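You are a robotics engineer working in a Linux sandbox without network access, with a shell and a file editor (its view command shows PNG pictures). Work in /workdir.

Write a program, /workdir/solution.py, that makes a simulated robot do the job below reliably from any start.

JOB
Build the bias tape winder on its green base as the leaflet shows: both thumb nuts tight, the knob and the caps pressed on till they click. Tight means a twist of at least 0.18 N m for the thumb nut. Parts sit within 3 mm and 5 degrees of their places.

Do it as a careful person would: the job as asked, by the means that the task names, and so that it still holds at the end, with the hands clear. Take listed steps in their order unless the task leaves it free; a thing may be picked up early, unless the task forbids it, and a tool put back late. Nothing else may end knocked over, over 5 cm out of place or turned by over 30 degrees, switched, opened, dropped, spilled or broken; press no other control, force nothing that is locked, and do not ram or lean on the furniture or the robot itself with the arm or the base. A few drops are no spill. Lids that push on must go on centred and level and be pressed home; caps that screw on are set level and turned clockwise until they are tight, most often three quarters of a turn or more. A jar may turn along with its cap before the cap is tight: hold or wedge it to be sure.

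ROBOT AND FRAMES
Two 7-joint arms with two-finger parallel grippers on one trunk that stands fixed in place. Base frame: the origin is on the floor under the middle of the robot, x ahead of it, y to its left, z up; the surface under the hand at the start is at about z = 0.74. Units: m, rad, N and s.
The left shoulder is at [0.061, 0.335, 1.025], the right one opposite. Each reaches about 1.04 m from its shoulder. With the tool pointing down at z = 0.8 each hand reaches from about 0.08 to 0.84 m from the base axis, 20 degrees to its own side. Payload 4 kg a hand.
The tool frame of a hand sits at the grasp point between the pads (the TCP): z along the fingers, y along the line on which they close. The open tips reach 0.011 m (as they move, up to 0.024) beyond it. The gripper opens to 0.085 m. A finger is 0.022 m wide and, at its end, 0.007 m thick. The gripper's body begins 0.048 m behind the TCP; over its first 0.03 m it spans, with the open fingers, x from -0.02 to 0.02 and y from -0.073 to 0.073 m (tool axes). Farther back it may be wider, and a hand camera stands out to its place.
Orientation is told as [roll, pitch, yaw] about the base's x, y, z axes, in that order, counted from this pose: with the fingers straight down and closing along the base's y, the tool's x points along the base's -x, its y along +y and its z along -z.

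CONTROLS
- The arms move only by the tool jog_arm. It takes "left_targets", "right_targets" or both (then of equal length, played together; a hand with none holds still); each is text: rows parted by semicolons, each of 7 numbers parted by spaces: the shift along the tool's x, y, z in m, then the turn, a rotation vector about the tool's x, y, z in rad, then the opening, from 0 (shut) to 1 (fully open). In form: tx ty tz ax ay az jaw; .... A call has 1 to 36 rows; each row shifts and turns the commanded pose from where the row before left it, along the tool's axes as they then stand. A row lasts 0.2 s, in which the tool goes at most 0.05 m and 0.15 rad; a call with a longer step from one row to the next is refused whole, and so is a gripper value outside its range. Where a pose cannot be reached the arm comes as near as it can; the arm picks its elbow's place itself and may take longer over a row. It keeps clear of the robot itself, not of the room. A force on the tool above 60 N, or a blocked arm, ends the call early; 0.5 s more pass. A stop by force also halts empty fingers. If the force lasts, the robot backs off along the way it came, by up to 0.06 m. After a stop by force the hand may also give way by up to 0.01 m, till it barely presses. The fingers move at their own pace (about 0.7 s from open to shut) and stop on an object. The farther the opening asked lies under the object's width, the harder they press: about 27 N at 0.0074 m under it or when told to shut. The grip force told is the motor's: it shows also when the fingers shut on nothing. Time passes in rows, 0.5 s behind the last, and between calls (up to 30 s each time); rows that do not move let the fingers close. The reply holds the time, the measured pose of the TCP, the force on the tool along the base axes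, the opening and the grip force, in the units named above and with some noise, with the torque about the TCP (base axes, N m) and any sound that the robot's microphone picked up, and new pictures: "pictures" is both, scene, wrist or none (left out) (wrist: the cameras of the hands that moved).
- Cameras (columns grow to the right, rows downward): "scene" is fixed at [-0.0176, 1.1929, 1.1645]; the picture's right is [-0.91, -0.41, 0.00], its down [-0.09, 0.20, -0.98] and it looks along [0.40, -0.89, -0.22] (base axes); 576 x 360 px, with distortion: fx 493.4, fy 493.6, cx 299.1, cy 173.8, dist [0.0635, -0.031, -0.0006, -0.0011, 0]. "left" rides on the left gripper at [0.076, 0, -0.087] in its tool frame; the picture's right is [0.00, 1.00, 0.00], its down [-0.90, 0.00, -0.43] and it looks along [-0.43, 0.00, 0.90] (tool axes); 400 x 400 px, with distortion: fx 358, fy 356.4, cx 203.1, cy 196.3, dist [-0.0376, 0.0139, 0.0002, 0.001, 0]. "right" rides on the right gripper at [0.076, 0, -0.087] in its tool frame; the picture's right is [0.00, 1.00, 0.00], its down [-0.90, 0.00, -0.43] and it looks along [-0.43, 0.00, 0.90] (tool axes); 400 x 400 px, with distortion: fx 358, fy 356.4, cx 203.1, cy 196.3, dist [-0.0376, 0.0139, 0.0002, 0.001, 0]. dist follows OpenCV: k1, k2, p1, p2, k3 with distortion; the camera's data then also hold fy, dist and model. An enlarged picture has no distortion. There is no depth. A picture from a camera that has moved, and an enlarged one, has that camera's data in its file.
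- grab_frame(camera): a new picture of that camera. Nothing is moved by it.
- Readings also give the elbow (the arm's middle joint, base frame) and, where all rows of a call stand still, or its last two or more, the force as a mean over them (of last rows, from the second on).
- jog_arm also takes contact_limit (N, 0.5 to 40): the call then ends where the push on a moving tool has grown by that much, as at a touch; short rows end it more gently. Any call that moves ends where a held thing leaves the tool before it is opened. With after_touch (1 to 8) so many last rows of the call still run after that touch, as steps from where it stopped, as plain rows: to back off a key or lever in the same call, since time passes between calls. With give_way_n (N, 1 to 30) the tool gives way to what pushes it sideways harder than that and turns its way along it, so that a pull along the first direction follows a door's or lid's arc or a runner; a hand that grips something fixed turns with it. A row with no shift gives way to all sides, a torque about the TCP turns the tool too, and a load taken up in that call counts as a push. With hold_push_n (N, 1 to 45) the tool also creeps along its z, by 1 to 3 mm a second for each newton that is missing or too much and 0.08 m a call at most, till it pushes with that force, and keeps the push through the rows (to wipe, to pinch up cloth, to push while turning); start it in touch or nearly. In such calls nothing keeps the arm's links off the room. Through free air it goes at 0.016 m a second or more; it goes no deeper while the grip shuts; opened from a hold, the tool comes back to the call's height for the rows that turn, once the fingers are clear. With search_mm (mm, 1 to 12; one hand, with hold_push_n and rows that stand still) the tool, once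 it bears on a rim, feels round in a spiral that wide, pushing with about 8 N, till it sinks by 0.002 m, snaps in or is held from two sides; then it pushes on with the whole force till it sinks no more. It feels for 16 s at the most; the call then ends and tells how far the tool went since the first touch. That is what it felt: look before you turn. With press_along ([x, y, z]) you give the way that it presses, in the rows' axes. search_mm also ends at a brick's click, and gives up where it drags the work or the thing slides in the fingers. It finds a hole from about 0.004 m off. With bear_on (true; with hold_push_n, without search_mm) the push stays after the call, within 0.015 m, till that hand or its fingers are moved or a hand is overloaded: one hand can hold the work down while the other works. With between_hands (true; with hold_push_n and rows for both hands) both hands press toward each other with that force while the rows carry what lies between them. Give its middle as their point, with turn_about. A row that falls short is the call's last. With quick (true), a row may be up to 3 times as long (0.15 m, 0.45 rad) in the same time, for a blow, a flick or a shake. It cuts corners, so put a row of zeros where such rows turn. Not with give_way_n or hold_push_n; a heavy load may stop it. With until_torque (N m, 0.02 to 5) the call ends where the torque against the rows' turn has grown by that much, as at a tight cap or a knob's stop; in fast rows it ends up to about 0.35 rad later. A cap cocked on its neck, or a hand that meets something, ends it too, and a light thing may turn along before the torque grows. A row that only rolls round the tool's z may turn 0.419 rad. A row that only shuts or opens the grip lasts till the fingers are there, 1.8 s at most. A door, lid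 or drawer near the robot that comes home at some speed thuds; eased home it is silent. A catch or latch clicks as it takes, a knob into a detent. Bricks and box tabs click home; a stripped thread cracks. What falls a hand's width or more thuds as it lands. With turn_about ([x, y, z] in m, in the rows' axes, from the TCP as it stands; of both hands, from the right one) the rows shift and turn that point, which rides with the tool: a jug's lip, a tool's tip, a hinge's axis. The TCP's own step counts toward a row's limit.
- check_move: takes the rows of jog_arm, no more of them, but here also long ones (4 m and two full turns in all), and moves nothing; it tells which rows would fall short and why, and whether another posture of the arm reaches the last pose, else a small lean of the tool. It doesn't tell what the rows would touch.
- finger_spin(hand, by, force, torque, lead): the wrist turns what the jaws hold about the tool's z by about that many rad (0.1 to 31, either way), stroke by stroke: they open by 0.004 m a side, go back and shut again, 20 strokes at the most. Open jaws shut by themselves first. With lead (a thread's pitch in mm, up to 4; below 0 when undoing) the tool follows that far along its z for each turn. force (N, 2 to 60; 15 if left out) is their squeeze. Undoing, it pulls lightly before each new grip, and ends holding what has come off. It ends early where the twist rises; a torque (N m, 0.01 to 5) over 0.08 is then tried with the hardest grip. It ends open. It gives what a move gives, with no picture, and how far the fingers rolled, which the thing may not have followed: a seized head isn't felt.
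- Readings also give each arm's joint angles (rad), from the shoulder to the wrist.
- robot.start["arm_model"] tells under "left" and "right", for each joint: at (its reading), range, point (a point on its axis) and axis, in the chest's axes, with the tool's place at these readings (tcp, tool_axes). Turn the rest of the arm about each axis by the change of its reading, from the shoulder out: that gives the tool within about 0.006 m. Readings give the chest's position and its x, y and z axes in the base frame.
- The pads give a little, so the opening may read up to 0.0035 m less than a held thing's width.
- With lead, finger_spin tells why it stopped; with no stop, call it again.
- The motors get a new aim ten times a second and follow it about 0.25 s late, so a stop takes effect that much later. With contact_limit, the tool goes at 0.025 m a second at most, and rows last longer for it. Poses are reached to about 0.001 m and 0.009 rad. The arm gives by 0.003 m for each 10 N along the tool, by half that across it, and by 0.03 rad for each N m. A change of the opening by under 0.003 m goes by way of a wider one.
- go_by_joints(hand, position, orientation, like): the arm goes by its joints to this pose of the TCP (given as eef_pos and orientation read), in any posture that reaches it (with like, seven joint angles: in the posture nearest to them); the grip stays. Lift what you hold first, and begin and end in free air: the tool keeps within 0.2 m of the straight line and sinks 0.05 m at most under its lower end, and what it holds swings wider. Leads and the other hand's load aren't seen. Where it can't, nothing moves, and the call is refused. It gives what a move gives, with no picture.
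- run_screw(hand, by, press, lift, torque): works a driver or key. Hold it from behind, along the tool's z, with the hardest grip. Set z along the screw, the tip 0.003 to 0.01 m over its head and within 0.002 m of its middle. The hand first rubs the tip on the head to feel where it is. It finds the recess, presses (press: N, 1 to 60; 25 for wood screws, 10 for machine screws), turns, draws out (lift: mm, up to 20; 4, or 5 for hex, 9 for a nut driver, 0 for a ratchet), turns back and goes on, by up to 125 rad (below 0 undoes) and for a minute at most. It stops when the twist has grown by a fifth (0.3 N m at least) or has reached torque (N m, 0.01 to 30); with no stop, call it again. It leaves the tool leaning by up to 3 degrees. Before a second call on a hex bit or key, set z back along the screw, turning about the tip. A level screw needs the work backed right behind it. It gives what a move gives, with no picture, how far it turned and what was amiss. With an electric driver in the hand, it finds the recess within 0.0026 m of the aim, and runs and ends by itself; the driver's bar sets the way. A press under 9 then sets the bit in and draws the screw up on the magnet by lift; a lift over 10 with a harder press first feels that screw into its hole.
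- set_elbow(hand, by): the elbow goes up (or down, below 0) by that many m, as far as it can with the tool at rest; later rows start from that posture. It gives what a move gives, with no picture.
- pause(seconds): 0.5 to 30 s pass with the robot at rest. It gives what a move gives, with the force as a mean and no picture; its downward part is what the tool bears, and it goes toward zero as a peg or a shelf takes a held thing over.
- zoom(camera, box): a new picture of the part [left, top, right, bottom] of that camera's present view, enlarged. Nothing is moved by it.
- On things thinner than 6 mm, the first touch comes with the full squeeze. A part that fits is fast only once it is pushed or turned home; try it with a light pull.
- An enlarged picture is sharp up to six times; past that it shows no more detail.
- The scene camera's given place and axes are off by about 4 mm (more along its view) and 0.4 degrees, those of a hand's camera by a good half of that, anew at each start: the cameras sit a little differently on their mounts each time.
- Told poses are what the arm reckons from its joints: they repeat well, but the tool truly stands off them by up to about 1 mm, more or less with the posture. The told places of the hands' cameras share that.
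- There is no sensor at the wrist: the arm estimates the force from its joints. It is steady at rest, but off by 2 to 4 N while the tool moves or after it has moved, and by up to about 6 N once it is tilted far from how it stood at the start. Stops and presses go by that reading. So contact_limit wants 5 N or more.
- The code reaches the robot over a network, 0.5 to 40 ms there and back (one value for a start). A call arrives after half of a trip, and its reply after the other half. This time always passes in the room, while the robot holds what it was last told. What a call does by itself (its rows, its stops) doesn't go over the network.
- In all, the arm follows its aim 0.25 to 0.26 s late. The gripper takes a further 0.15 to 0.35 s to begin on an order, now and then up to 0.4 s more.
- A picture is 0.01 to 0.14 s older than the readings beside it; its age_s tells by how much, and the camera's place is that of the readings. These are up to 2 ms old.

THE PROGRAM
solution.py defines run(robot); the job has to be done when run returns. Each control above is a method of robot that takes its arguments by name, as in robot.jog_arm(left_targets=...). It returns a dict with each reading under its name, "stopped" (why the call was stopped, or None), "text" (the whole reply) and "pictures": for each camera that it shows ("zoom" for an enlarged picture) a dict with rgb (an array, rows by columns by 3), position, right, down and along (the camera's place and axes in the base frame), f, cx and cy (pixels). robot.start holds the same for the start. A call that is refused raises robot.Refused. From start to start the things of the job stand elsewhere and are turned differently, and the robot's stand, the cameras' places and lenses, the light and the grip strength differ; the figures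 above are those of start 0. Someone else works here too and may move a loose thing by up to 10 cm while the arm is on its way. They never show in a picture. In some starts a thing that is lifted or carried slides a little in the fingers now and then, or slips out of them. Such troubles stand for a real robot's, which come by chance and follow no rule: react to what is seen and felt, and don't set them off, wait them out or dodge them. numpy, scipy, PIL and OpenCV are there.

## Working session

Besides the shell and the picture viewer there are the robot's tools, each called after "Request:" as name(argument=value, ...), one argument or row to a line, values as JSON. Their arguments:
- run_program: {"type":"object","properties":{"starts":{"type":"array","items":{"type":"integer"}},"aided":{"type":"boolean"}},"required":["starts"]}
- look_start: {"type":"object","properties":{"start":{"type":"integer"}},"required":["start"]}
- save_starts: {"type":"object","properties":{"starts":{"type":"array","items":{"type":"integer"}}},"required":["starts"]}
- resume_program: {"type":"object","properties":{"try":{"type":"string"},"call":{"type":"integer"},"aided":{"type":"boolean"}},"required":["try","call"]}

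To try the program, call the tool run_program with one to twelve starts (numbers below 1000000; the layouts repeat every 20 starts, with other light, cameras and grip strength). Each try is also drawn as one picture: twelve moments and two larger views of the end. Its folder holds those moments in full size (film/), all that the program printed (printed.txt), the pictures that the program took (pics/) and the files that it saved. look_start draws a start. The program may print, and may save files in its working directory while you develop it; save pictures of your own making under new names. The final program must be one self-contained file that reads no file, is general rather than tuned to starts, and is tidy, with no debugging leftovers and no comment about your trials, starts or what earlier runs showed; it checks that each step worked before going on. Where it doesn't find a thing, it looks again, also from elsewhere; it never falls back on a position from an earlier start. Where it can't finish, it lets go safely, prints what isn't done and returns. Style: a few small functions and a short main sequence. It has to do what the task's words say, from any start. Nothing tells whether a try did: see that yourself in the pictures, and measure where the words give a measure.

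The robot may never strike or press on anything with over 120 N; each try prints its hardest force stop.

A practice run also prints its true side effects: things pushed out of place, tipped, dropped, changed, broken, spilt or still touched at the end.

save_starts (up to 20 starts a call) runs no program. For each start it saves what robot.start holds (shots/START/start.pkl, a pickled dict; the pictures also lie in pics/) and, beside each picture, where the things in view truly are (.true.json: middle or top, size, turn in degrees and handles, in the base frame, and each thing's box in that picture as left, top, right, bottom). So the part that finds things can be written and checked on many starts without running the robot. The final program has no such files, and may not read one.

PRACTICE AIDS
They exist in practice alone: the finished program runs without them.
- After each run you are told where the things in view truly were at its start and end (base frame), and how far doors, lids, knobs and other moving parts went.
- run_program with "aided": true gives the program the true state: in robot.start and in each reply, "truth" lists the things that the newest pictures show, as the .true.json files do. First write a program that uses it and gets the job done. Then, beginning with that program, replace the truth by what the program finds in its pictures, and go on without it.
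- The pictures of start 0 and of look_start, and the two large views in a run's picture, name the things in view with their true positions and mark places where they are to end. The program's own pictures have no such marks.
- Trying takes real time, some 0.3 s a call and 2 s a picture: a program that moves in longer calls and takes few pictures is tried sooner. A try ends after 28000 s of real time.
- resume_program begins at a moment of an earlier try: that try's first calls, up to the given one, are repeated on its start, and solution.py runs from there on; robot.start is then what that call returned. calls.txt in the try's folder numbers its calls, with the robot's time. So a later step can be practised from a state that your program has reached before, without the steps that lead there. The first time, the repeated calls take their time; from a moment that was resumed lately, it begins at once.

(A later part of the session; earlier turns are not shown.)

```bash
cd /workdir && cat src/p5*.py src/p6*.py
```

```text
# ---------------------------------------------------------------- arms
# A hand's pose has its z up along the fingers and its x away from the camera.

FULL_GAP = 0.085
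TRAVEL_Z = 0.935
TO_TOOL = np.array([-1, 1, -1, -1, 1, -1])
UPPER_ARM, FOREARM, WRIST = 0.421, 0.314, (0, 0, 0.31)
EASY_JOINTS = np.array([(-2, 2), (0, 1.9), (-1, 1), (0.35, 2.42), (-1.9, 1.9), (0.15, 1.98), (-2.75, 2.75)])
STILL = np.zeros(6)


def tip_depth(gap):
    """How far the fingertips reach beyond the TCP."""
    return 0.024 - 0.013 * (max(gap, 0) / FULL_GAP) ** 2.2


def finger_boxes(gap):
    """The limits in x, y and z (mm) of boxes round the fingers."""
    inner, tip = gap / 2 / MM, -tip_depth(gap) / MM
    return [((-width, width), np.sort(side * (inner + np.array(across))), tip + np.array(up)) for side in (-1, 1)
            for width, across, up in ((11.5, (0, 8), (-0.5, 38)), (12, (3, 16), (14, 40)), (19, (5, 32), (34, 75)))]


class Arm:
    """One arm, with the pose that it was last told to take (aim) and its last readings."""

    def __init__(self, robot, name):
        self.robot, self.name, self.side = robot, name, 1 if name == "left" else -1
        self.shoulder = np.array([0.061, 0.335 * self.side, 1.025])
        self.sounds = []
        self.note(robot.start)
        self.lose_aim()
        self.opening = min(self.gap, FULL_GAP)
        self.lens = lens = (robot.start["pictures"].get(name) or robot.grab_frame(camera=name)["pictures"][name])
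        axes = Rotation.from_matrix(np.c_[lens["right"], lens["down"], lens["along"]])
        self.camera, self.mount = inv(self.pose) @ pose(*lens["position"], *axes.as_euler("xyz")), np.eye(4)
        self.park = self.from_polar(0.42, 0.55 * self.side, 1.03, 0, 0, 0)
        self.kit = None    # the pose of the base as this arm measures it
        self.held = None   # the pose of a part in the hand
        self.misses = []   # the poses in which the hand has gone for a part and not got it

    @property
    def parked(self):
        return apart(self.pose, self.park) < 0.02

    def note(self, reply):
        self.reply = reply
        self.pose = pose(*reply[f"{self.name}_eef_pos"], *reply[f"{self.name}_orientation"])
        self.gap = reply[f"{self.name}_finger_gap"]
        self.grip_force = reply[f"{self.name}_finger_force"]
        self.joints = np.array(reply[f"{self.name}_joint angles"])
        self.sounds += re.findall(r"\w+", " ".join(re.findall("heard:(.*)", reply["text"])))
        return reply

    def lose_aim(self):
        self.aim, self.rests = self.pose, 0

    def track_aim(self):
        """At rest in free air the pose scatters round the aim, so its running mean tells the aim."""
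        self.rests = min(self.rests + 1, 5) if apart(self.pose, self.aim) < 2.5 * MM else 1
        self.aim = nudged(self.aim, (self.pose - self.aim)[:3, 3] / self.rests,
                          turn_of(self.pose @ inv(self.aim)) / self.rests)

    def posture(self, hand):
        """The joint angles for a pose of the hand, with the elbow on top."""
        x, y, z = apply(hand, WRIST) - self.shoulder
        bend = np.arccos(np.clip((x * x + y * y + z * z - UPPER_ARM ** 2 - FOREARM ** 2) / (2 * UPPER_ARM * FOREARM), -1, 1))
        lift = np.arctan2(np.hypot(x, y), z) - np.arctan2(FOREARM * np.sin(bend), UPPER_ARM + FOREARM * np.cos(bend))
        bearing = np.arctan2(y, x)
        wrist = inv(pose(pitch=lift + bend, yaw=bearing)) @ hand @ pose(roll=np.pi)
        return np.array([-self.side * bearing, lift, 0, bend, self.side * np.arctan2(wrist[1, 2], wrist[0, 2]),
                         tilt_of(wrist), self.side * np.arctan2(wrist[2, 1], -wrist[2, 0])])

    def strain(self, hand):
        """Near 0 for an easy pose, over 1 for one that is out of reach."""
        return np.sum(((self.posture(hand) - EASY_JOINTS.mean(1)) / np.ptp(EASY_JOINTS, axis=1) * 2) ** 8)

    def cramped(self, hand):
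        """Whether the wrist would come too near the trunk or the other arm in its parking pose."""
        x, y, _ = apply(hand, WRIST)
        return x < 0.2 or 0.52 * x + 0.85 * self.side * y < -0.05

    def easiest(self, hands):
        """Of poses listed by their lean, the one that is easy to reach with little lean."""
        return hands[min(hands, key=lambda lean: self.strain(aloft(hands[lean])) + 3 * abs(lean))]

    def polar(self, hand):
        """The wrist's radius and bearing from the shoulder; the hand's height, roll, pitch and turn from mid-range."""
        x, y, _ = apply(hand, WRIST) - self.shoulder
        roll, pitch, yaw = Rotation.from_matrix(hand[:3, :3]).as_euler("xyz")
        return np.array([np.hypot(x, y), np.arctan2(y, x), hand[2, 3], roll, pitch, wrapped(yaw - np.arctan2(y, x) - np.pi)])

    def from_polar(self, radius, bearing, z, roll, pitch, twist):
        hand = pose(roll=roll, pitch=pitch, yaw=twist + bearing + np.pi)
        x, y, _ = self.shoulder - apply(hand, WRIST)
        return nudged(hand, (x + radius * np.cos(bearing), y + radius * np.sin(bearing), z))

    def arc(self, source, target, step, turn=0.14):
        """The poses, a row apart, on an arc round the shoulder from the source to the target."""
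        start, end = self.polar(source), self.polar(target)
        change = end - start
        angle = norm(change[3:5]) + abs(change[1] + change[5])
        length = norm([change[0], change[1] * max(start[0], end[0]), change[2]])
        length += norm(WRIST) * (norm(change[3:5]) + abs(change[1] + change[5]) * max(norm(start[3:5]), norm(end[3:5])))
        return [self.from_polar(*p) for p in np.linspace(start, end, int(max(length / step, angle / turn)) + 2)[1:]]

    def rows(self, targets, step):
        way = [self.aim]
        for target in targets:
            way += self.arc(way[-1], target, step)
        moves = [inv(a) @ b for a, b in zip(way, way[1:])]
        return [np.r_[move[:3, 3], turn_of(move)] * TO_TOOL for move in moves]

    def jog(self, rows, **options):
        """Plays rows; tells whether they ran to their end."""
        for first in range(0, len(rows), 36):
            text = "; ".join(" ".join(f"{value:.6f}" for value in (*row, self.opening / FULL_GAP))
                             for row in rows[first:first + 36])
            reply = self.note(self.robot.jog_arm(**{f"{self.name}_targets": text}, **options))
            if reply["stopped"] or "out of reach" in reply["text"]:
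                self.lose_aim()
                if self.held is not None and "left the tool" in reply["text"]:
                    raise Lost(f"a part has slipped out of the {self.name} hand")
                return False
        return True

    def move(self, *targets, step=0.045, rest=0, **options):
        """Moves through the targets; tells whether nothing stopped the hand."""
        done = self.jog(self.rows(targets, step) + [STILL] * rest, **options)
        if done:
            self.aim = targets[-1]
            if rest > 1:
                self.track_aim()
        return done

    def sink(self, z, force):
        """Goes slowly down to the height z, for as long as the force gets the hand any farther."""
        before = np.inf
        while z + 1.5 * MM < self.pose[2, 3] < before - 1.5 * MM:
            before, start, rests = self.pose[2, 3], self.aim, self.rests
            if not self.move(at_height(start, z), step=0.002, contact_limit=force) and "row's line" in self.reply["text"]:
                self.aim, self.rests = at_height(start, self.pose[2, 3]), min(rests, 1)

    def unwind(self, hand):
        """Goes by the joints to a pose in free air, into the posture with the elbow on top."""
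        try:
            self.note(self.robot.go_by_joints(hand=self.name, position=hand[:3, 3].tolist(), like=self.posture(hand).tolist(),
                                              orientation=Rotation.from_matrix(hand[:3, :3]).as_euler("xyz").tolist()))
        except self.robot.Refused as refusal:
            raise Trouble(f"the {self.name} hand cannot get there: {refusal}") from None
        self.lose_aim()

    def travel(self, hand, gap=None):
        """Goes up to the travelling height, across, and down to the pose; the fingers go to gap on the way."""
        if self.aim[2, 3] < TRAVEL_Z - MM:
            self.expect(self.move(aloft(self.aim), step=0.035))
        self.opening = self.opening if gap is None else gap
        arrived = self.move(aloft(hand))
        self.expect(not self.reply["stopped"])
        if not arrived or np.abs(self.joints - self.posture(aloft(hand)))[:5].max() > 1.7:
            self.unwind(aloft(hand, TRAVEL_Z + 0.03))
        self.expect(self.move(hand, step=0.03, rest=2))

    def expect(self, arrived):
        if not arrived:
            raise Trouble(f"the {self.name} hand was stopped on its way")

    def set_opening(self, gap):
        self.opening = np.clip(gap, 0, FULL_GAP)
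        self.jog([STILL] * 2)

    def look(self, point=None, radius=1.0, screens=()):
        """An enlarged picture of the ball round point, or the whole picture."""
        lens, corner, half = self.lens, (0, 0), 200
        if point is not None:
            x, y, z = apply(inv(self.pose @ self.camera @ self.mount), point)
            half = int(np.clip(radius * lens["f"] / z, 50, 200))
            corner = np.clip(np.array([x, y]) / z * lens["f"] + (lens["cx"], lens["cy"]) - half, 0, 400 - 2 * half)
        left, top = map(int, corner)
        reply = self.robot.zoom(camera=self.name, box=[left, top, left + 2 * half, top + 2 * half])
        fingers = Shape(*[block(*box) for box in finger_boxes(self.gap)])
        return View(reply["pictures"]["zoom"], self.pose @ self.camera, self.mount, [(fingers, self.pose), *screens])


def aloft(hand, z=TRAVEL_Z):
    return at_height(hand, max(z, hand[2, 3]))


# ---------------------------------------------------------------- choosing grips

PALM = 0.048          # from the TCP
FINGER_ROOM = 0.011   # how much wider than a part the fingers open
ROOMY = 2             # the effort up to which a hand has room to spare
FAIR = 6              # the cost up to which a plan is good enough to look no further
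HOPELESS = 9          # the cost from which a plan is not worth trying
BODY_BOXES = [((-21, 21), (-45, 45), (48, 80)), ((-40, 40), (-45, 45), (78, 150)), ((-70, 70), (-70, 70), (150, 360)),
              ((-98, -20), (-22, 22), (68, 150))]
BODY_CORNERS = np.array([corner for box in BODY_BOXES for corner in product(*box)]) * MM


@dataclass(eq=False)
class Plan:
    cost: float
    arm: Arm
    part: Thing
    width: float
    grip: np.ndarray      # the pose of the hand in the part's axes
    goal: np.ndarray      # the pose of the part in the base's axes
    drop: float           # how far over the goal the part is let go


@cache
def every_way(count=24):
    return [pose(yaw=way * TURN / count) for way in range(count)]


def top_grips(kind, leans=(0, -0.2, 0.2, -0.4, 0.4, 0.6)):
    """The cost, the width and the pose of the hand in the part's axes for each way to hold it from above."""
    for handle, lean in product(kind.handles, leans):
        tips = pose(handle.x * MM, 0, (handle.tip + 11 * abs(np.sin(lean))) * MM)
        hand = pose(pitch=lean) @ pose(z=tip_depth(handle.width * MM))
        for way in every_way(handle.ways):
            yield handle.cost + 4 * abs(lean), handle.width * MM, tips @ way @ hand


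def side_grips(kind):
    """Likewise for the ways to hold it by its waist, from any side."""
    handle = kind.handles[-1]
    waist = pose(handle.x * MM, 0, handle.waist * MM)
    for lean, across in product(np.arange(-2.8, 2.85, 0.1), (-6, -3, 0, 3, 6)) if handle.waist else ():
        hand = pose(pitch=lean) @ pose(across * MM, 0, tip_depth(handle.width * MM) - 3 * MM)
        for way in every_way():
            yield 2 + abs(across) / 6, handle.width * MM, waist @ way @ hand


def pinches(part):
    """Likewise for the ways to pinch it from straight above, however it lies, across its centre of mass."""
    shape = part.kind.shape
    centre = pose(*apply(part.place, shape.body.mean(0)), yaw=yaw_of(part.place))
    for way in every_way():
        points = apply(inv(centre @ way) @ part.place, np.r_[shape.corners, shape.cloud])
        tip = max(points[:, 2].min() + 2 * MM, points[:, 2].max() - 40 * MM)
        points = points[(np.abs(points[:, 0]) < 11 * MM) & (points[:, 2] > tip)]
        if len(points):
            left, right = (points[y > y.max() - 0.7 * MM].mean(0) for y in (points[:, 1], -points[:, 1]))
            width, slant = (left - right)[1], np.arccos(unit(left - right)[1])
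            if width < FULL_GAP - FINGER_ROOM and slant < 0.6:
                yield 3 + 4 * slant, width, inv(part.place) @ centre @ way @ pose(0, (left + right)[1] / 2, tip + tip_depth(width))


@cache
def hand_boxes(gap):
    return np.array(finger_boxes(gap) + BODY_BOXES) * MM


def room(boxes, place, cloud):
    """How far the boxes, in this pose, keep from the cloud of points."""
    local = apply(inv(place), cloud)
    local = local[np.all(np.abs(local) < np.abs(boxes).max((0, 2)) + 0.03, axis=1)][:, None]
    return np.maximum(boxes[..., 0] - local, local - boxes[..., 1]).max(2).min(initial=1)


def effort_among(things, part):
    """A function that tells how hard it is for an arm to have its hand in a pose among the things round the part."""
    clouds, known = [thing.cloud for thing in things if thing is not part], {}

    def effort(arm, hand, gap):
        strain = max(arm.strain(hand), arm.strain(aloft(hand)))
        if strain > 1.2 or arm.cramped(hand):
            return np.inf
        key = (hand.round(4) + 0).tobytes(), gap
        if key not in known:
            over_table = apply(hand, BODY_CORNERS)[:, 2].min() - TABLE_Z - 0.012
            rooms = np.array([over_table] + [room(hand_boxes(gap), hand, cloud) for cloud in clouds])
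            known[key] = 3 * np.exp(-rooms / (3 * MM)).sum()
        return strain + known[key] + 0.1 * arm.parked

    return effort


def overhang(kind, place, grip, width):
    """How far the fingertips reach below the part; infinite where the hand would lie too flat."""
    hand = place @ grip
    if hand[2, 2] < 0.3 or abs(hand[2, 1]) > 0.25:
        return np.inf
    tips = apply(hand, list(product((-0.011, 0.011), (-width / 2, width / 2), [-tip_depth(width)])))
    return max(0, apply(place, kind.shape.corners)[:, 2].min() - tips[:, 2].min() + 0.9 * MM)


def repeats(arm, hand):
    """How often the hand has failed to get a part in much this pose."""
    return sum(apart(hand, other) < 0.015 and abs(hand[:3, 1] @ other[:3, 1]) > 0.8 for other in arm.misses)


def ways_to_pick(arms, effort, part, grips, most=HOPELESS):
    """The cost, the arm, the width and the grip of each way to pick the part up with at most so much effort, best first."""
    ways = []
    for cost, width, grip in grips:
        if not overhang(part.kind, part.place, grip, width) and room(hand_boxes(width + 4 * MM), grip, part.kind.shape.cloud) > 0:
            efforts = {arm: effort(arm, part.place @ grip, width + FINGER_ROOM) + repeats(arm, part.place @ grip) for arm in arms}
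            ways += [(cost + efforts[arm], arm, width, grip) for arm in arms if efforts[arm] < most]
    return sorted(ways, key=lambda way: way[0])


def best_plan(kit, effort, part, picks, goals, pin=0.0):
    """The easiest way for one hand to take the part to one of the goals, or None.

    The palm has to stay over a pin that stands so high in the goal.
    """
    limit, best = HOPELESS, None
    for cost, arm, width, grip in picks:
        for goal in goals if cost < limit else ():
            below = overhang(part.kind, goal, grip, width)
            if below < 8 * MM:
                drop = max(below, pin + 4 * MM - (goal @ grip - goal)[2, 3] - PALM)
                hand = raised(kit @ goal @ grip, drop)
                twist = abs(arm.polar(hand) - arm.polar(part.place @ grip))[5]
                total = cost + effort(arm, hand, width + FINGER_ROOM) + below / (3 * MM) + twist / 20
                if total < limit:
                    limit, best = total, Plan(total, arm, part, width, grip, goal, drop)
    return best


def plan_to_seat(arms, things, part, seat, goal):
    effort = effort_among(things, part)
    picks = ways_to_pick(arms, effort, part, top_grips(part.kind))
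    goals = [goal @ way for way in every_way(part.kind.symmetry or 24)]
    return best_plan(things[0].place, effort, part, picks, goals, 0 if seat.kind is PLATE else (seat.gates[0] - seat.foot) * MM)


def free_spots(things, part, turns):
    """For each free spot on the table, the roomy and near ones first, the goals in which the part fits there."""
    shape, back = part.kind.shape, inv(things[0].place)
    cloud = apply(back, np.concatenate([thing.cloud for thing in things if thing is not part]))
    spots = [(x, y) for x in np.arange(-0.35, 0.36, 0.05) for y in (-0.115, -0.06, 0, 0.06, 0.115, 0.16, 0.2)
             if abs(x) > 0.17 or abs(y) > 0.1]
    rooms = {spot: min(norm(cloud[:, :2] - spot, axis=1).min(), 0.065) for spot in spots}
    for spot in sorted(spots, key=lambda spot: norm(apply(back, part.middle)[:2] - spot) - 5 * rooms[spot]):
        goals = [set_on(shape, pose(*spot) @ turn @ pose(*-shape.middle), TABLE_Z - BASE_Z) for turn in turns]
        goals = [goal for goal in goals
                 if room(shape.box, goal, cloud) > 0.012 and apply(goal, shape.cloud)[:, 1].min() > TABLE_TOP[0][1]]
        if goals:
            yield goals


def stands_up(arms, kit, effort, kind, goal):
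    """Whether a part that lies in the goal is easy to stand up on the spot."""
    part = Thing(kind, kit @ goal)
    picks = ways_to_pick(arms, effort, part, side_grips(kind), ROOMY)
    plan = best_plan(kit, effort, part, picks, [pose(*goal[:2, 3], TABLE_Z - BASE_Z) @ way for way in every_way(12)])
    return plan and plan.cost < FAIR - 1


def plan_detour(arms, things, part):
    """A way to stand the part on a free spot; else to lay it there so that it can be stood up next; else just to move it."""
    kind, kit, effort = part.kind, things[0].place, effort_among(things, part)
    grips = [*top_grips(kind, (0, -0.3, 0.3, 0.6, 0.8)), *side_grips(kind), *pinches(part)]
    stood = [pose(roll=roll) @ way for roll in (0, np.pi)[:1 + kind.reversible] for way in every_way()]
    laid = [way @ pose(roll=np.radians(tilt)) for tilt in kind.topples if tilt % 180 for way in every_way(8)]
    moved = [way @ nudged(part.place, -part.place[:3, 3]) for way in every_way()]
    for most, turns in (ROOMY, stood), (ROOMY, laid or moved), (HOPELESS, stood), (HOPELESS, laid), (HOPELESS, moved):
        picks = ways_to_pick(arms, effort, part, grips, most)
        for goals in islice(free_spots(things, part, turns), 0, 48, 2) if picks else ():
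            if turns is laid:
                goals = [goal @ way for goal in goals if stands_up(arms, kit, effort, kind, goal)
                         for way in every_way(kind.symmetry or 24)]
            plan = best_plan(kit, effort, part, picks, goals)
            if plan and (plan.cost < FAIR or most > ROOMY):
                return plan
    return None
```

```bash
cd /workdir && cat src/p7*.py
```

```text
# ---------------------------------------------------------------- looking round

OVERVIEW = [(-0.07, 0.08), (-0.07, 0.33), (0.16, 0.33), (0.14, 0.08)]  # from the base, each arm to its own side


class Bench:
    """The arms and the things on the table, the base first."""

    def __init__(self, robot):
        self.arms = [Arm(robot, "left"), Arm(robot, "right")]
        self.things = []

    @property
    def kit(self):
        return self.things[0].place

    def loose(self, kind):
        return [thing for thing in self.things if thing.kind is kind and not thing.seat]

    def mounted(self, kind):
        return next(thing for thing in self.things if thing.kind is kind and thing.seat)

    def arm_near(self, y):
        return self.arms[int(y < 0)]

    def forget_misses(self):
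        for arm in self.arms:
            arm.misses.clear()

    def screens(self, part):
        """The things that may stand in front of the part in a picture."""
        return [(thing.kind.shape, thing.place) for thing in self.things
                if thing is not part and thing.kind not in (LEAFLET, FURNITURE)
                and norm(thing.middle - part.middle) < thing.kind.shape.radius + part.kind.shape.radius + 0.03]

    def travel(self, arm, hand, gap=None):
        """Takes a hand to a pose, with the other one out of the way."""
        for other in self.arms:
            if other is not arm and not other.parked:
                other.travel(other.park)
        arm.travel(hand, gap)


def overview(bench, arm, x, y):
    """A picture of the table round a point, from high up."""
    hands = {lean: pose(x, y, TABLE_Z, yaw=arm.side * np.pi / 2) @ pose(roll=lean) @ pose(z=0.25, pitch=0.25)
             for lean in np.arange(-0.5, 0.51, 0.05)}
    bench.travel(arm, arm.easiest(hands), FULL_GAP)
    return arm.look()


def close_view(bench, part, twist):
    """An enlarged picture of where the part is thought to be, with the wrist turned so far."""
    x, y, _ = part.middle
    arm = bench.arm_near(y)
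    bearing = arm.polar(pose(x, y))[1]
    hands = {lean: aloft(pose(x, y, TABLE_Z, 0, lean, bearing + np.pi) @ pose(z=0.16, yaw=twist), TABLE_Z + 0.16)
             for lean in np.arange(-0.2, 0.61, 0.05)}
    bench.travel(arm, arm.easiest(hands), FULL_GAP)
    return arm.look(part.middle, part.kind.shape.radius + 0.03, bench.screens(part))


def find_base(bench):
    for arm in bench.arms:
        arm.unwind(arm.park)
    for x, y in product((0.48, 0.62, 0.36), (0.05, -0.2, 0.25)):
        view = overview(bench, bench.arm_near(y), x, y)
        agreement, place = max(spot(view, BASE, tinted(view, BASE), BASE_Z), key=lambda pair: pair[0], default=(0, None))
        if agreement > 0.35:
            bench.things += [Thing(BASE, place), Thing(FURNITURE, place)]
            return
    raise Trouble("the base is not to be seen")


def survey(bench):
    """Looks over the table with both cameras, checks their mounts against the base and finds the parts."""
    x, y, z = bench.kit[:3, 3]
    views = []
    for arm in bench.arms:
        high, low = [overview(bench, arm, x + dx, y + dy * arm.side) for dx, dy in OVERVIEW], []
        for yaw in (0, np.pi):
            bench.travel(arm, pose(x, y, z + 0.16, yaw=yaw + 0.25 * arm.side))
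            low.append(arm.look())
        arm.mount, arm.kit = fit_mount([high[0], high[-1], *low], BASE.shape, bench.kit)
        for view in high + low:
            view.camera = view.told @ arm.mount
        if min(view.agreement(BASE.shape, arm.kit) for view in low) < 0.3:
            raise Trouble(f"the pictures of the {arm.name} camera do not agree on the base")
        bench.things[0].place = arm.kit
        views += high
    identify(views, bench.kit, bench.things)
    for seat in SEATS:
        if missing(seat.kind, bench.things):
            look_for(bench, seat.kind, bench.kit[:2, 3])


def examine(bench, part):
    """Looks from three sides for a part near where it is expected; adds it to the things if it is there."""
    views = [close_view(bench, part, twist) for twist in (-2, 0, 2)]
    found = Thing(part.kind, locate(views, part))
    agreements = [view.agreement(part.kind.shape, found.place) for view in views]
    there = np.mean(agreements) > 0.42 and min(agreements) > 0.2 and not clashes(found, bench.things)
    if there:
        bench.things.append(found)
    return there


def look_for(bench, kind, near):
    """Looks for a missing part, first round a point and then all over the table."""
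    grid = [bench.kit[:2, 3] + step for step in product((-0.11, 0.04, 0.19), (-0.38, -0.22, -0.05, 0.05, 0.22, 0.38))]
    examined = []
    for x, y in [near, *sorted(grid, key=lambda point: norm(point - near))]:
        likely = [part for part in sightings(overview(bench, bench.arm_near(y), x, y), kind, bench.things)
                  if sum(norm(other.middle - part.middle) < 0.015 for other in examined) < 2][:3]
        if any(examine(bench, part) for part in likely):
            return
        examined += likely
    raise Trouble(f"a {kind.name} is not to be found")


def find_again(bench, part):
    bench.things.remove(part)
    if not examine(bench, part):
        look_for(bench, part.kind, part.middle[:2])


def inspect(bench, arm, part, reach, heights=(0,), leeway=ON_LEVEL):
    """Brings the part's pose up to date from a close picture; tells whether the picture shows it."""
    kind = part.kind
    view = arm.look(part.middle + (0, 0, np.mean(heights)), kind.shape.radius + reach + np.ptp(heights) / 3,
                    bench.screens(part))
    guesses = [raised(spun, height) for height in heights
               for spun in (spins(kind, part.place) if kind.symmetry > 1 and len(heights) == 1 else [part.place])]
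    place = in_phase(view, kind, fit([view], kind.shape, search(view, kind.shape, guesses, reach), leeway))
    shows = view.agreement(kind.shape, place) > 0.4
    if shows:
        part.place = place
    return shows


def reach_over(bench, part, height, gap):
    """Takes the handier arm's fingertips to a height over the top of a part, and returns that arm."""
    effort = effort_among(bench.things, part)
    (x, y, _), z = part.middle, apply(part.place, part.kind.shape.corners)[:, 2].max() + tip_depth(gap)
    ways = [(arm, pose(x, y, z, yaw=yaw_of(arm.aim) + turn), abs(turn) / 20)
            for arm in bench.arms for turn in np.arange(-6, 6) * TURN / 12]
    arm, hand, _ = min(ways, key=lambda way: effort(way[0], way[1], gap) + way[2])
    if effort(arm, raised(hand, height), gap) > HOPELESS:
        raise Trouble(f"no hand can get at the {part.kind.name}")
    bench.travel(arm, raised(hand, height), gap)
    return arm


# ---------------------------------------------------------------- handling parts

TOUCH = 9          # N
LIGHT = 1.8        # N: the lightest grip that holds a part
LIFT = 0.05        # clears every loose part, wherever it has been put
CLEARANCE = 0.015
NUDGES = [(0, 0), (0, 0), (1.5, 0), (-1.5, 0), (0, 1.5), (0, -1.5), (3, 0), (-3, 0)]  # mm


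def approach(bench, plan):
    """Takes the open hand over the part; tells whether the part lies as the plan has it."""
    part, expected = plan.part, plan.part.place
    try:
        bench.travel(plan.arm, raised(part.place @ plan.grip, LIFT), plan.width + FINGER_ROOM)
    except Trouble as trouble:
        print(f"{trouble}; trying another way")
        plan.arm.misses.append(part.place @ plan.grip)
        return False
    if not inspect(bench, plan.arm, part, 8 * MM):
        raise Lost(f"the {part.kind.name} is not where it was")
    return apart(part.place, expected) < 5 * MM and norm(turn_of(inv(expected) @ part.place)) < 0.12


def grip_lightly(arm, width):
    """Shuts the fingers on a frail part, each time from wide open and a little farther, till they just hold it."""
    for squeeze in np.arange(0, 4, 0.33) * MM:
        arm.set_opening(width + FINGER_ROOM)
        arm.set_opening(width - squeeze)
        if arm.grip_force > LIGHT:
            return


def grasp(plan):
    arm, part = plan.arm, plan.part
    hand = part.place @ plan.grip
    arm.move(raised(hand, LIFT - 5 * MM), hand, step=0.005, rest=1, contact_limit=TOUCH)
    if apart(arm.pose, hand) > 3 * MM:
        raise Lost(f"the fingers met something at the {part.kind.name}")
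    if part.kind.frail:
        grip_lightly(arm, plan.width)
    else:
        arm.set_opening(plan.width - 10 * MM)
    if abs(arm.gap - plan.width) > 4 * MM or arm.grip_force < LIGHT:
        raise Lost(f"the fingers missed the {part.kind.name}")
    arm.held = inv(arm.pose) @ part.place
    arm.held[1, 3] = inv(plan.grip)[1, 3]


def carry(bench, plan, place):
    """Takes the held part to a pose, rising as far as the things on the way demand."""
    arm, shape, hand = plan.arm, plan.part.kind.shape, place @ plan.grip
    cloud = np.concatenate([thing.cloud for thing in bench.things if thing is not plan.part])
    way = [raised(arm.aim, LIFT)]
    for stage in arm.arc(way[0], at_height(hand, way[0][2, 3]), 0.029, 0.13):
        stage = at_height(stage, way[-1][2, 3])
        while stage[2, 3] < 0.98 and min(room(shape.box, stage @ arm.held, cloud), room(hand_boxes(arm.gap), stage, cloud)) < CLEARANCE:
            stage = raised(stage, 4 * MM)
        way += [at_height(way[-1], stage[2, 3]), stage] if stage[2, 3] > way[-1][2, 3] + MM else [stage]
    if max(map(arm.strain, way)) > 2 or not arm.move(*way, hand, step=0.03, rest=2):
        arm.travel(hand)


def check_hold(arm, kind):
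    """Brings the pose of the part in the hand up to date from a picture."""
    place = arm.pose @ arm.held
    view = arm.look(apply(place, kind.shape.middle), kind.shape.radius + 8 * MM)
    place = search(view, kind.shape, [raised(place, slide) for slide in np.arange(-12, 8, 0.8) * MM], 0.8 * MM)
    place = fit([view], kind.shape, place, IN_HAND, FROM_AFAR, arm.pose)
    if view.agreement(kind.shape, place) < 0.3:
        raise Trouble(f"the {kind.name} does not sit in the fingers as it should")
    arm.held = inv(arm.pose) @ place


def hand_for(arm, kind, goal):
    """The pose of the hand that puts the held part at the goal."""
    if not kind.symmetry:
        goal = goal @ pose(yaw=yaw_of(inv(goal) @ arm.aim @ arm.held))
    return goal @ inv(arm.held)


def pass_gate(arm, kind, goal, gate, end):
    """Threads the held part over a pin that ends at the height gate over the goal, and on down to the height end."""
    for x, y in NUDGES:
        check_hold(arm, kind)
        hand = hand_for(arm, kind, nudged(goal, apply(pose(yaw=yaw_of(arm.aim)), (x * MM, y * MM, 0))))
        arm.move(raised(hand, gate + 5 * MM), step=0.004, rest=2)
        arm.sink(hand[2, 3] + end, TOUCH)
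        if arm.pose[2, 3] - hand[2, 3] < gate - 4 * MM:
            return
        arm.move(raised(arm.aim, 12 * MM), step=0.004, rest=2)
    raise Trouble(f"the {kind.name} does not go on")


def let_go(arm):
    arm.held = None
    arm.set_opening(arm.gap + FINGER_ROOM)
    arm.move(raised(arm.aim, 0.04), step=0.015, rest=2)


def insert(bench, plan, seat):
    """Puts the held part on its pin, and looks how far down it has gone."""
    arm, goal = plan.arm, plan.arm.kit @ plan.goal
    gates = (np.array(seat.gates) - seat.foot) * MM
    carry(bench, plan, raised(goal, gates[0] + CLEARANCE))
    for gate, end in zip(gates, [*gates[1:] + CLEARANCE, plan.drop]):
        pass_gate(arm, seat.kind, goal, gate, end)
    let_go(arm)
    plan.part.place = goal
    if not inspect(bench, arm, plan.part, 1 * MM, np.arange(0, gates[-1], MM)[:30], ON_PIN) or not sits(plan.part, goal):
        raise Lost(f"the {seat.kind.name} does not show in its place")


def set_down(bench, plan, place):
    """Puts the held part down on the table; it has to be looked at anew after that."""
    carry(bench, plan, raised(place, CLEARANCE))
    plan.arm.sink((place @ plan.grip)[2, 3], TOUCH)
    let_go(plan.arm)
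    plan.part.place = place


def attempt(bench, plan, seat):
    """Takes a part to its seat, or to a free spot if the seat is None. Whatever happens, the bench knows where it ends."""
    arm, part = plan.arm, plan.part
    try:
        if not approach(bench, plan):
            return
        grasp(plan)
        bench.forget_misses()
        try:
            if seat:
                return insert(bench, plan, seat)
            set_down(bench, plan, raised(arm.kit @ plan.goal, plan.drop))
        except Trouble as trouble:
            print(f"{trouble}; putting it back")
            set_down(bench, plan, part.place)
    except Lost as loss:
        print(f"{loss}; looking for it")
        if arm.held is None:
            arm.misses.append(part.place @ plan.grip)
        else:
            part.place = fallen(part.kind, arm.pose @ arm.held, [thing for thing in bench.things if thing is not part])
        let_go(arm)
    find_again(bench, part)


def drag_free(bench, part):
    """Drags a part that no grip can get at a little way toward a free spot, with the shut fingertips on its top."""
    goals = next(free_spots(bench.things, part, every_way()), None)
    if not goals:
        raise Trouble(f"there is no free spot for the {part.kind.name}")
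    arm = reach_over(bench, part, 0.008, 0)
    way = unit(((bench.kit @ goals[0])[:3, 3] - part.middle) * (1, 1, 0)) @ arm.aim[:3, :3]
    arm.sink(TABLE_Z + tip_depth(0), TOUCH)
    arm.jog([np.r_[way * 3 * MM, 0, 0, 0] * TO_TOOL] * 10, hold_push_n=TOUCH, give_way_n=20)
    arm.lose_aim()
    let_go(arm)
    bench.forget_misses()
    find_again(bench, part)


def goal_of(bench, seat):
    """The seat's pose in the base's axes, in step with the part that drives it."""
    if not seat.driver:
        return pose(*np.r_[seat.at, seat.foot] * MM)
    driver = bench.mounted(seat.driver)
    inspect(bench, reach_over(bench, driver, 0.02, FULL_GAP), driver, 1.5 * MM)
    place = inv(bench.kit) @ driver.place
    x, y = np.array(seat.at) * MM if seat.at else apply(place, np.r_[CRANK_PIN, 0] * MM)[:2]
    ahead = wrapped(yaw_of(place) - driver.seat.yaw, TURN / driver.kind.symmetry)
    return pose(x, y, seat.foot * MM, yaw=seat.yaw + seat.ratio * ahead)


def sits(part, goal):
    """Whether the part is on its pin and all the way down; a nut only as far as its thread lets it."""
    error, corners = inv(goal) @ part.place, part.kind.shape.corners
    proud = (apply(error, corners) - corners)[:, 2].max()
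    return norm(error[:2, 3]) < 3 * MM and proud < (11 if part.kind is NUT else 5) * MM and tilt_of(error) < 0.1


def mount(bench, seat):
    """Puts a part on the seat and returns it; begins anew where a step fails."""
    for _ in range(12):
        goal, parts = goal_of(bench, seat), bench.loose(seat.kind)
        plans = [plan_to_seat(bench.arms, bench.things, part, seat, goal) for part in parts]
        plan = min(plans, key=lambda plan: plan.cost - 300 * plan.part.place[2, 3]) if all(plans) else None
        part = parts[plans.index(plan)]
        stuck = sum(len(arm.misses) for arm in bench.arms) > 2
        if plan and not stuck:
            attempt(bench, plan, seat)
        elif not stuck and (detour := plan_detour(bench.arms, bench.things, part)):
            attempt(bench, detour, None)
        else:
            drag_free(bench, part)
        for part in bench.loose(seat.kind):
            if sits(part, bench.kit @ goal):
                part.seat = seat
                return part
    raise Trouble(f"the {seat.kind.name} could not be mounted")


# ---------------------------------------------------------------- fastening

NUT_WIDTH = NUT.handles[0].width * MM
THREAD = 7.8 * MM            # how far a nut goes down its stud
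LEAD = 1.25 * MM / TURN      # and how far with each rad
ROLL, STROKE = 0.4, 11       # rad in a row, rows in a stroke
FIRM = 21                    # N: such a grip slips on a nut only once it is tight, and spares the thread
TIGHT = 0.2                  # N m


def grip_firmly(arm):
    """Shuts the fingers on the nut till the grip is firm or as hard as it gets, and returns that opening."""
    for squeeze in (5 * MM, 8.5 * MM, 12 * MM, NUT_WIDTH):
        arm.set_opening(NUT_WIDTH - squeeze)
        if arm.grip_force > FIRM:
            break
    return arm.opening


def stroke(arm, firm, rows, lead):
    """Turns the nut clockwise, and the wrist back with open fingers; tells whether nothing stopped the hand."""
    for arm.opening, row in ((firm, (0, 0, lead * ROLL, 0, 0, ROLL)), (NUT_WIDTH + 8 * MM, (0, 0, 0, 0, 0, -ROLL))):
        if not arm.jog([STILL] + [row] * rows):
            return False
    return True


def feels_tight(arm):
    """Tries the nut with a hard grip; tells whether the twist rose far enough."""
    text = arm.note(arm.robot.finger_spin(hand=arm.name, by=0.6, force=30, torque=TIGHT))["text"]
    arm.lose_aim()
    return "torque asked for" in text or any(float(twist) >= TIGHT for twist in re.findall(r"about ([\d.]+) N m", text))


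def screw_down(arm, nut, seat):
    """Turns the nut down its stud; tells whether it feels tight. Feeling can ease it, so a short stroke comes last."""
    way = np.clip((nut.place - seat)[2, 3] + 1.5 * MM, MM, THREAD)
    hand = nudged(arm.aim, (seat - arm.aim)[:3, 3] + (0, 0, way + 5 * MM + tip_depth(NUT_WIDTH)))
    hand = arm.from_polar(*arm.polar(hand)[:5], STROKE * ROLL / 2)
    arm.move(raised(hand, 0.02), rest=2)
    arm.sink(hand[2, 3], TOUCH)
    firm = grip_firmly(arm)
    return (all(stroke(arm, firm, STROKE, LEAD) for _ in np.arange(0, way, STROKE * ROLL * LEAD))
            and any(feels_tight(arm) for _ in range(3)) and stroke(arm, firm, 5, 0))


def tighten(bench, nut):
    """Turns the nut till it feels tight and is seen to lie on the plate."""
    for _ in range(5):
        arm = reach_over(bench, nut, 0.015, NUT_WIDTH + FINGER_ROOM)
        seat = arm.kit @ goal_of(bench, nut.seat)
        tight = screw_down(arm, nut, seat)
        let_go(arm)
        nut.place = seat
        if inspect(bench, arm, nut, 1 * MM, np.arange(10) * MM, ON_PIN) and tight and apart(nut.place, seat) < 4 * MM:
            return
    raise Trouble("a thumb nut does not get tight")


def press_home(bench, last):
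    """Presses the knob and the caps with shut fingers, the one put on last first, till each has clicked in."""
    parts = [last] + [thing for thing in bench.things if thing.seat and thing.kind in (KNOB, CAP) and thing is not last]
    for force, part in product((20, 30, 40), parts):
        arm = reach_over(bench, part, 0.008, 0)
        above = arm.aim
        arm.move(raised(above, -0.007))
        arm.jog([STILL] * 6, hold_push_n=force)
        arm.lose_aim()
        arm.move(raised(above, 0.025), step=0.015, rest=2)
        if sum(hand.sounds.count("snap") - hand.sounds.count("pop") for hand in bench.arms) >= len(parts):
            return
    raise Trouble(f"the {last.kind.name} did not click in")


# ---------------------------------------------------------------- the job

def withdraw(bench):
    """Lets go of what the hands hold, as low as they can, and takes them out of the way."""
    for arm in bench.arms:
        try:
            if arm.held is not None:
                arm.sink(TABLE_Z, TOUCH)
                let_go(arm)
            arm.travel(arm.park)
        except (Trouble, Lost, arm.robot.Refused) as trouble:
            print(trouble)


def run(robot):
    bench, done = Bench(robot), 0
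    try:
        find_base(bench)
        survey(bench)
        for seat in SEATS:
            part = mount(bench, seat)
            if seat.kind is NUT:
                tighten(bench, part)
            if seat.kind in (KNOB, CAP):
                press_home(bench, part)
            done += 1
        print("the winder is built")
    except (Trouble, robot.Refused) as trouble:
        print(f"giving up: {trouble}")
        print("not done:", ", ".join(seat.kind.name for seat in SEATS[done:]))
    withdraw(bench)
```

```bash
cd /workdir && cat src/p1*.py src/p3*.py
```

```text
# ---------------------------------------------------------------- shapes

def polygon(corners):
    angles = np.arange(corners) * TURN / corners
    return np.c_[np.cos(angles), np.sin(angles)]


def toothed(teeth):
    """The outline of a module 3 gear with a tooth on its x axis."""
    flank = np.array([-3.7 - 2.3j, -1.6 - 2.05j, 0 - 1.85j, 2.4 - 0.8j]) + 1.5 * teeth
    rim = np.outer(np.exp(1j * TURN * np.arange(teeth) / teeth), np.r_[flank, flank[::-1].conj()]).ravel()
    return np.c_[rim.real, rim.imag]


def link(x0, radius0, x1, radius1):
    """The outline round two discs on the x axis."""
    ends = np.r_[polygon(16) * radius0 + (x0, 0), polygon(16) * radius1 + (x1, 0)]
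    return cv2.convexHull(ends.astype(np.float32))[:, 0].astype(float)


def spread(loop, count):
    """Evenly spaced points on a closed line, and the line's direction at each."""
    sides = np.roll(loop, -1, axis=0) - loop
    starts = np.r_[0, np.cumsum(norm(sides, axis=1))]
    way = (np.arange(count) + 0.5) * starts[-1] / count
    side = np.searchsorted(starts, way) - 1
    along = unit(sides[side])
    return loop[side] + along * (way - starts[side])[:, None], along


class Loft:
    """A solid or a hole: an outline that is scaled by a profile of (scale, z), from the foot up."""

    def __init__(self, outline, profile, at=(0, 0), hole=False):
        self.scales, self.heights = np.array(profile, float).T * MM
        self.at, self.hole = np.array(at) * MM, hole
        self.rings = np.array([np.c_[outline * scale + self.at, np.full(len(outline), z)]
                               for scale, z in zip(self.scales, self.heights)])
        self.low, self.high = self.rings.min((0, 1)) - MM, self.rings.max((0, 1)) + MM
        rim = spread(outline, 2000)[0]
        self.radii = np.interp(np.linspace(-np.pi, np.pi, 1441), np.arctan2(rim[:, 1], rim[:, 0]),
                               norm(rim, axis=1), period=TURN)

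    def holds(self, points, margin):
        """Which points lie more than margin inside."""
        result = np.all((points > self.low) & (points < self.high), axis=-1)
        flat, z = points[result][:, :2] - self.at, points[result][:, 2]
        scales = [np.interp(z + side * margin, self.heights, self.scales, -1, -1) for side in (-1, 1)]
        scale = np.minimum(*scales) if margin > 0 else np.maximum(*scales)
        radius = self.radii[np.rint(np.arctan2(flat[:, 1], flat[:, 0]) * 1440 / TURN).astype(int) + 720]
        result[result] = norm(flat, axis=1) < radius * scale - margin
        return result

    def rims(self):
        for ring in self.rings:
            length = norm(np.roll(ring, 1, axis=0) - ring, axis=1).sum()
            yield spread(ring, int(np.clip(length / (1.5 * MM), 20, 201)))

    def flanks(self, eye):
        """Points and directions on the lines where the side turns away from the eye."""
        for foot, top in zip(self.rings, self.rings[1:]):
            count = int((top[0, 2] - foot[0, 2]) / (1.5 * MM))
            facing = (np.cross(np.roll(foot, -1, axis=0) - foot, top - foot) * (eye - foot)).sum(1) > 0
            for i in np.flatnonzero(facing != np.roll(facing, 1)) if count else ():
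                steps = (np.arange(count)[:, None] + 0.5) / count
                yield foot[i] + steps * (top[i] - foot[i]), np.tile(unit(top[i] - foot[i]), (count, 1))


class Shape:
    """Solids less holes. A part's origin is in the middle of its foot. Smooth sides show only their outline."""

    RAY = np.r_[np.geomspace(0.6, 30, 30), np.arange(34, 130, 4)] * MM

    def __init__(self, *lofts, smooth=False):
        self.lofts, self.smooth = sorted(lofts, key=lambda loft: loft.hole), smooth
        self.rims = [rim for loft in lofts for rim in loft.rims()]
        self.corners = np.concatenate([points for points, _ in self.rims])
        self.low, self.high = self.corners.min(0), self.corners.max(0)
        self.box = np.c_[self.low, self.high][None]
        self.middle, self.size = (self.low + self.high) / 2, self.high - self.low
        self.radius = norm(self.corners - self.middle, axis=1).max()
        grid = np.random.default_rng(0).uniform(self.low, self.high, (3000, 3))
        self.body = grid[self.holds(grid, 0.5 * MM)][:300]
        walls = [np.linspace(foot, top, int((top - foot)[0, 2] / (4 * MM)) + 1).reshape(-1, 3)
                 for loft in lofts for foot, top in zip(loft.rings, loft.rings[1:])]
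        cloud = np.concatenate([self.corners, *walls])
        self.cloud = cloud[np.unique(cloud // (4 * MM), axis=0, return_index=True)[1]]

    def holds(self, points, margin=0.2 * MM):
        inside = np.zeros(points.shape[:-1], bool)
        for loft in self.lofts:
            inside = inside & ~loft.holds(points, -margin) if loft.hole else inside | loft.holds(points, margin)
        return inside

    def hides(self, points, eye):
        rays = points[:, None] + unit(eye - points)[:, None] * self.RAY[:, None]
        return self.holds(rays).any(1)

    def edges(self, eye):
        """Points and directions on the edges that the eye sees."""
        lines = self.rims + [line for loft in self.lofts for line in loft.flanks(eye)]
        points, along = map(np.concatenate, zip(*lines))
        seen = ~self.hides(points, eye) & ~self.holds(points)
        if self.smooth:
            on_ends = np.abs(points[:, 2] - self.middle[2]) > self.size[2] / 2 - MM
            seen &= on_ends | ~self.hides(points, 2 * points - eye)
        return points[seen], along[seen]


ROUND = polygon(48)
SQUARE = np.array([(1, 1), (-1, 1), (-1, -1), (1, -1)], float)


def turned(*profile, at=(0, 0)):
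    return Loft(ROUND, profile, at)


def bore(radius, top, chamfer=0.0, at=(0, 0), outline=ROUND):
    mouth = [(radius, top - chamfer)] if chamfer else []
    return Loft(outline, [(radius, 0), *mouth, (radius + chamfer, top)], at, hole=True)


def block(x, y, z):
    """A box between the given limits."""
    return Loft(SQUARE * (np.ptp(x) / 2, np.ptp(y) / 2), [(1, z[0]), (1, z[1])], (np.mean(x), np.mean(y)))


def gear(teeth, *hub):
    return Shape(Loft(toothed(teeth), [(1, 0), (1, 10)]), *hub)


def pin(radius, top, at, foot=0):
    return turned((radius, foot), (radius, top - 1.5), (radius - 1, top), at=at)


SQUARE_HUB = turned((11.9, 10), (11.9, 32.6)), Loft(SQUARE, [(8.3, 33), (8.3, 43.5), (6.8, 45)]), bore(5.25, 45)
STUDS, STUD_TOP = [(-142.6, 0), (142.2, 0)], 55.3
SHAFTS, SHAFT_TOPS = [(-67.8, 0), (8.1, 0), (60.1, 0)], (67.3, 45.3, 99.3)
POST, POST_TOP = (107.1, -44), 76.2
CRANK_PIN = (44, 0)

SHAPES = {
    "base": Shape(Loft(SQUARE * (167, 55.6), [(1, -13), (1, -1.2)], at=(0, -6)),
                  *[pin(3.9, STUD_TOP, at) for at in STUDS], *[pin(4.95, top, at) for at, top in zip(SHAFTS, SHAFT_TOPS)],
                  turned((6.9, 0), (6.9, 40.5), at=POST), pin(3, POST_TOP, POST, foot=41),
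                  *[turned((3.95, 0), (3.95, 1.6), at=at) for at in product((-155.2, 155.2), (-50, 38))]),
    "leaflet": Shape(*[block((-215, 215), (0.58 * z - 2, 160), (z, z + 20)) for z in range(0, 260, 20)]),
    "furniture": Shape(block((500, 560), (-10, 330), (95, 130)), block((-540, -480), (-200, 400), (40, 70))),
    "square hub": Shape(*SQUARE_HUB),
    "thrust collar": Shape(turned((10, 0.5), (10, 9.5), (9.5, 10)), bore(5.35, 10, 0.65)),
    "large gear": gear(28, *SQUARE_HUB),
    "idler gear": gear(22, turned((11.9, 10), (11.9, 21.6), (11.5, 22)), bore(5.25, 22)),
    "small gear": gear(12, *SQUARE_HUB),
    "bridge pillar": Shape(turned((8.65, 0), (8.65, 33)), bore(4.25, 33, 0.65)),
    "bridge plate": Shape(Loft(link(-138.5, 19, 138.5, 19), [(1, 0), (1, 8)]),
                          *[bore(radius, 8, at=at) for radius, at in zip((4.3, 4.3, 12.4, 5.6, 12.4), STUDS + SHAFTS)]),
    "thumb nut": Shape(turned((8.4, 0), (8.4, 6), (13.1, 6), (13.7, 7), (13.7, 15), (13, 16)), bore(4.3, 16, 0.7)),
    "guide roller": Shape(turned((9.5, 0), (9.5, 2.9), (8, 4.7), (8, 27.3), (9.5, 29.1), (9.5, 32)), bore(3.3, 32, 0.5)),
    "crank arm": Shape(Loft(link(0, 17, 44, 10), [(1, 0), (1, 12.8)]), bore(8.7, 12.8, outline=SQUARE),
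                       pin(3.95, 33, CRANK_PIN, foot=12.8)),
    "lower reel flange": Shape(turned((45, 0), (45, 3.5), (16.4, 3.5), (16.4, 14.5), (14.9, 16)),
                               bore(8.7, 16, outline=SQUARE)),
    "reel core": Shape(turned((20.3, 0.4), (20.3, 24.6), (19.9, 25)), bore(16.9, 25, 0.65)),
    "upper reel flange": Shape(turned((45, 0), (45, 3.5), (11, 3.5), (11, 15.5), (10.5, 16)), bore(5.3, 16, 0.5)),
    "knob": Shape(turned((9.4, 0), (10.6, 3.5), (11.6, 30), (9, 35)), bore(4.5, 20), smooth=True),
    "cap": Shape(turned((10, 0), (10.9, 1.2), (10.9, 12), (7.9, 16)), bore(5.4, 11), smooth=True),
}


# ---------------------------------------------------------------- the kit

def tint(bright=(-9, 9), red=(-9, 9), blue=(-9, 9)):
    """The lower and upper limits of a tint."""
    return tuple(np.array([bright, red, blue], float).T)


def grey(*bright):
    return tint(bright, (-0.28, -0.04), (0.08, 0.45))


@dataclass
class Handle:
    """Where the fingers can hold a part (mm)."""
    width: float
    tip: float             # height of the fingertips over the part's foot
    waist: float = 0       # height at which they can hold it from the side, if they can
    x: float = 0
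    ways: int = 24         # from how many sides
    cost: float = 0


@dataclass(eq=False)
class Kind:
    name: str
    tints: list = ()
    handles: list = ()
    topples: tuple = ()    # the tilts at which it can lie once it has fallen over (degrees)
    symmetry: int = 0      # how often in a turn it looks the same; 0 if it is round
    reversible: bool = False  # whether it is the same upside down
    teeth: int = 0
    frail: bool = False    # whether a firm grip would crush it

    def __post_init__(self):
        self.shape = SHAPES[self.name]


BASE = Kind("base", [tint(red=(-9, -0.28), blue=(0, 0.35))], symmetry=1)
FURNITURE = Kind("furniture")  # beyond the two ends of the table
LEAFLET = Kind("leaflet", [grey(0.1, 9)])
PLATE = Kind("bridge plate", [grey(-0.3, 9)], [Handle(38, 1.5, x=x, ways=2, cost=abs(x) / 20) for x in (0, -20, 20, -40)],
             symmetry=1, reversible=True)
UPPER_FLANGE = Kind("upper reel flange", [grey(0, 9)], [Handle(22, 5.5)])
LOWER_FLANGE = Kind("lower reel flange", [tint(red=(0.2, 9), blue=(-9, 0.08))], [Handle(32.8, 5.5)], symmetry=4)
LARGE_GEAR = Kind("large gear", [grey(-0.3, 9)], [Handle(23.8, 16, 27)], symmetry=4, teeth=28)
IDLER = Kind("idler gear", [tint(red=(-9, -0.25), blue=(0.38, 9))], [Handle(23.8, 12.5)], symmetry=22, teeth=22)
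SMALL_GEAR = Kind("small gear", [tint(red=(-0.2, 0.2), blue=(-9, -0.25))], [Handle(23.8, 22, 27)], (110,), symmetry=4, teeth=12)
CRANK = Kind("crank arm", [grey(-9, 0.1)], [Handle(34, 2, ways=2), Handle(8, 16, 29, CRANK_PIN[0], cost=2)], (90, -90), symmetry=1)
NUT = Kind("thumb nut", [tint(red=(-9, 0.18), blue=(-9, -0.18)), tint((0.33, 9))], [Handle(27.6, 3, 9.5)], (90, 180))
CORE = Kind("reel core", [tint((-9, dark), (-0.08, 0.12), (-0.15, 0.12)) for dark in (-0.2, -0.4, -0.6)],
            [Handle(40.6, 6, 12.5)], (90,), reversible=True, frail=True)
KNOB = Kind("knob", [tint(red=(0.08, 0.3), blue=(-0.25, 0.12))], [Handle(22.4, 8, 19)], (87, 180))
PILLAR = Kind("bridge pillar", [tint((-9, -0.45), (-0.28, -0.02), (0.06, 0.45))], [Handle(18, 6, 16.5)], (90,), reversible=True)
ROLLER = Kind("guide roller", [tint(red=(-0.1, 9), blue=(0.42, 9))], [Handle(18, 2, 16)], (90,), reversible=True)
CAP = Kind("cap", [tint(red=(0.25, 9), blue=(0.12, 9))], [Handle(21.8, 3, 7)], (90, 180))
COLLAR = Kind("thrust collar", [grey(-0.8, 9)], [Handle(20, 2, 5)], (90,), reversible=True)

# The surest to tell come first: what has been found is blotted out before the next kind is looked for.
BIG_KINDS = PLATE, UPPER_FLANGE, LOWER_FLANGE, LARGE_GEAR
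SMALL_KINDS = IDLER, CRANK, NUT, SMALL_GEAR, CORE, KNOB, PILLAR, ROLLER, CAP, COLLAR


@dataclass(eq=False)
class Seat:
    """A part's place on the base (mm)."""
    kind: Kind
    at: tuple              # None for the pin of the crank
    foot: float
    gates: tuple           # the tops of the pins that the part goes over
    yaw: float = 0
    driver: Kind = None    # the part that it has to be in step with,
    ratio: float = 1       # and how far it turns with that


SEATS = [
    *[Seat(COLLAR, at, 0, (top,)) for at, top in zip(SHAFTS, SHAFT_TOPS)],
    Seat(LARGE_GEAR, SHAFTS[0], 10, SHAFT_TOPS[:1]),
    Seat(IDLER, SHAFTS[1], 10, SHAFT_TOPS[1:2], TURN / 44, LARGE_GEAR, -28 / 22),
    Seat(SMALL_GEAR, SHAFTS[2], 10, SHAFT_TOPS[2:], 0, IDLER, -22 / 12),
    *[Seat(PILLAR, at, 0, (STUD_TOP,)) for at in STUDS],
    Seat(PLATE, (0, 0), 33, (SHAFT_TOPS[2], STUD_TOP)),
    *[Seat(NUT, at, 41, (STUD_TOP,)) for at in STUDS],
    Seat(ROLLER, POST, 41, (POST_TOP,)),
    Seat(CRANK, SHAFTS[0], 43, SHAFT_TOPS[:1], driver=LARGE_GEAR),
    Seat(LOWER_FLANGE, SHAFTS[2], 43, SHAFT_TOPS[2:], driver=SMALL_GEAR),
    Seat(KNOB, None, 56.5, (76,), driver=CRANK),
    Seat(CORE, SHAFTS[2], 46.5, SHAFT_TOPS[2:]),
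    Seat(UPPER_FLANGE, SHAFTS[2], 71.5, SHAFT_TOPS[2:]),
    Seat(CAP, SHAFTS[0], 57, SHAFT_TOPS[:1]),
    Seat(CAP, SHAFTS[2], 89, SHAFT_TOPS[2:]),
]


@dataclass(eq=False)
class Thing:
    kind: Kind
    place: np.ndarray
    seat: Seat = None      # where it has been mounted

    @property
    def middle(self):
        return apply(self.place, self.kind.shape.middle)

    @property
    def cloud(self):
        return apply(self.place, self.kind.shape.cloud)
```

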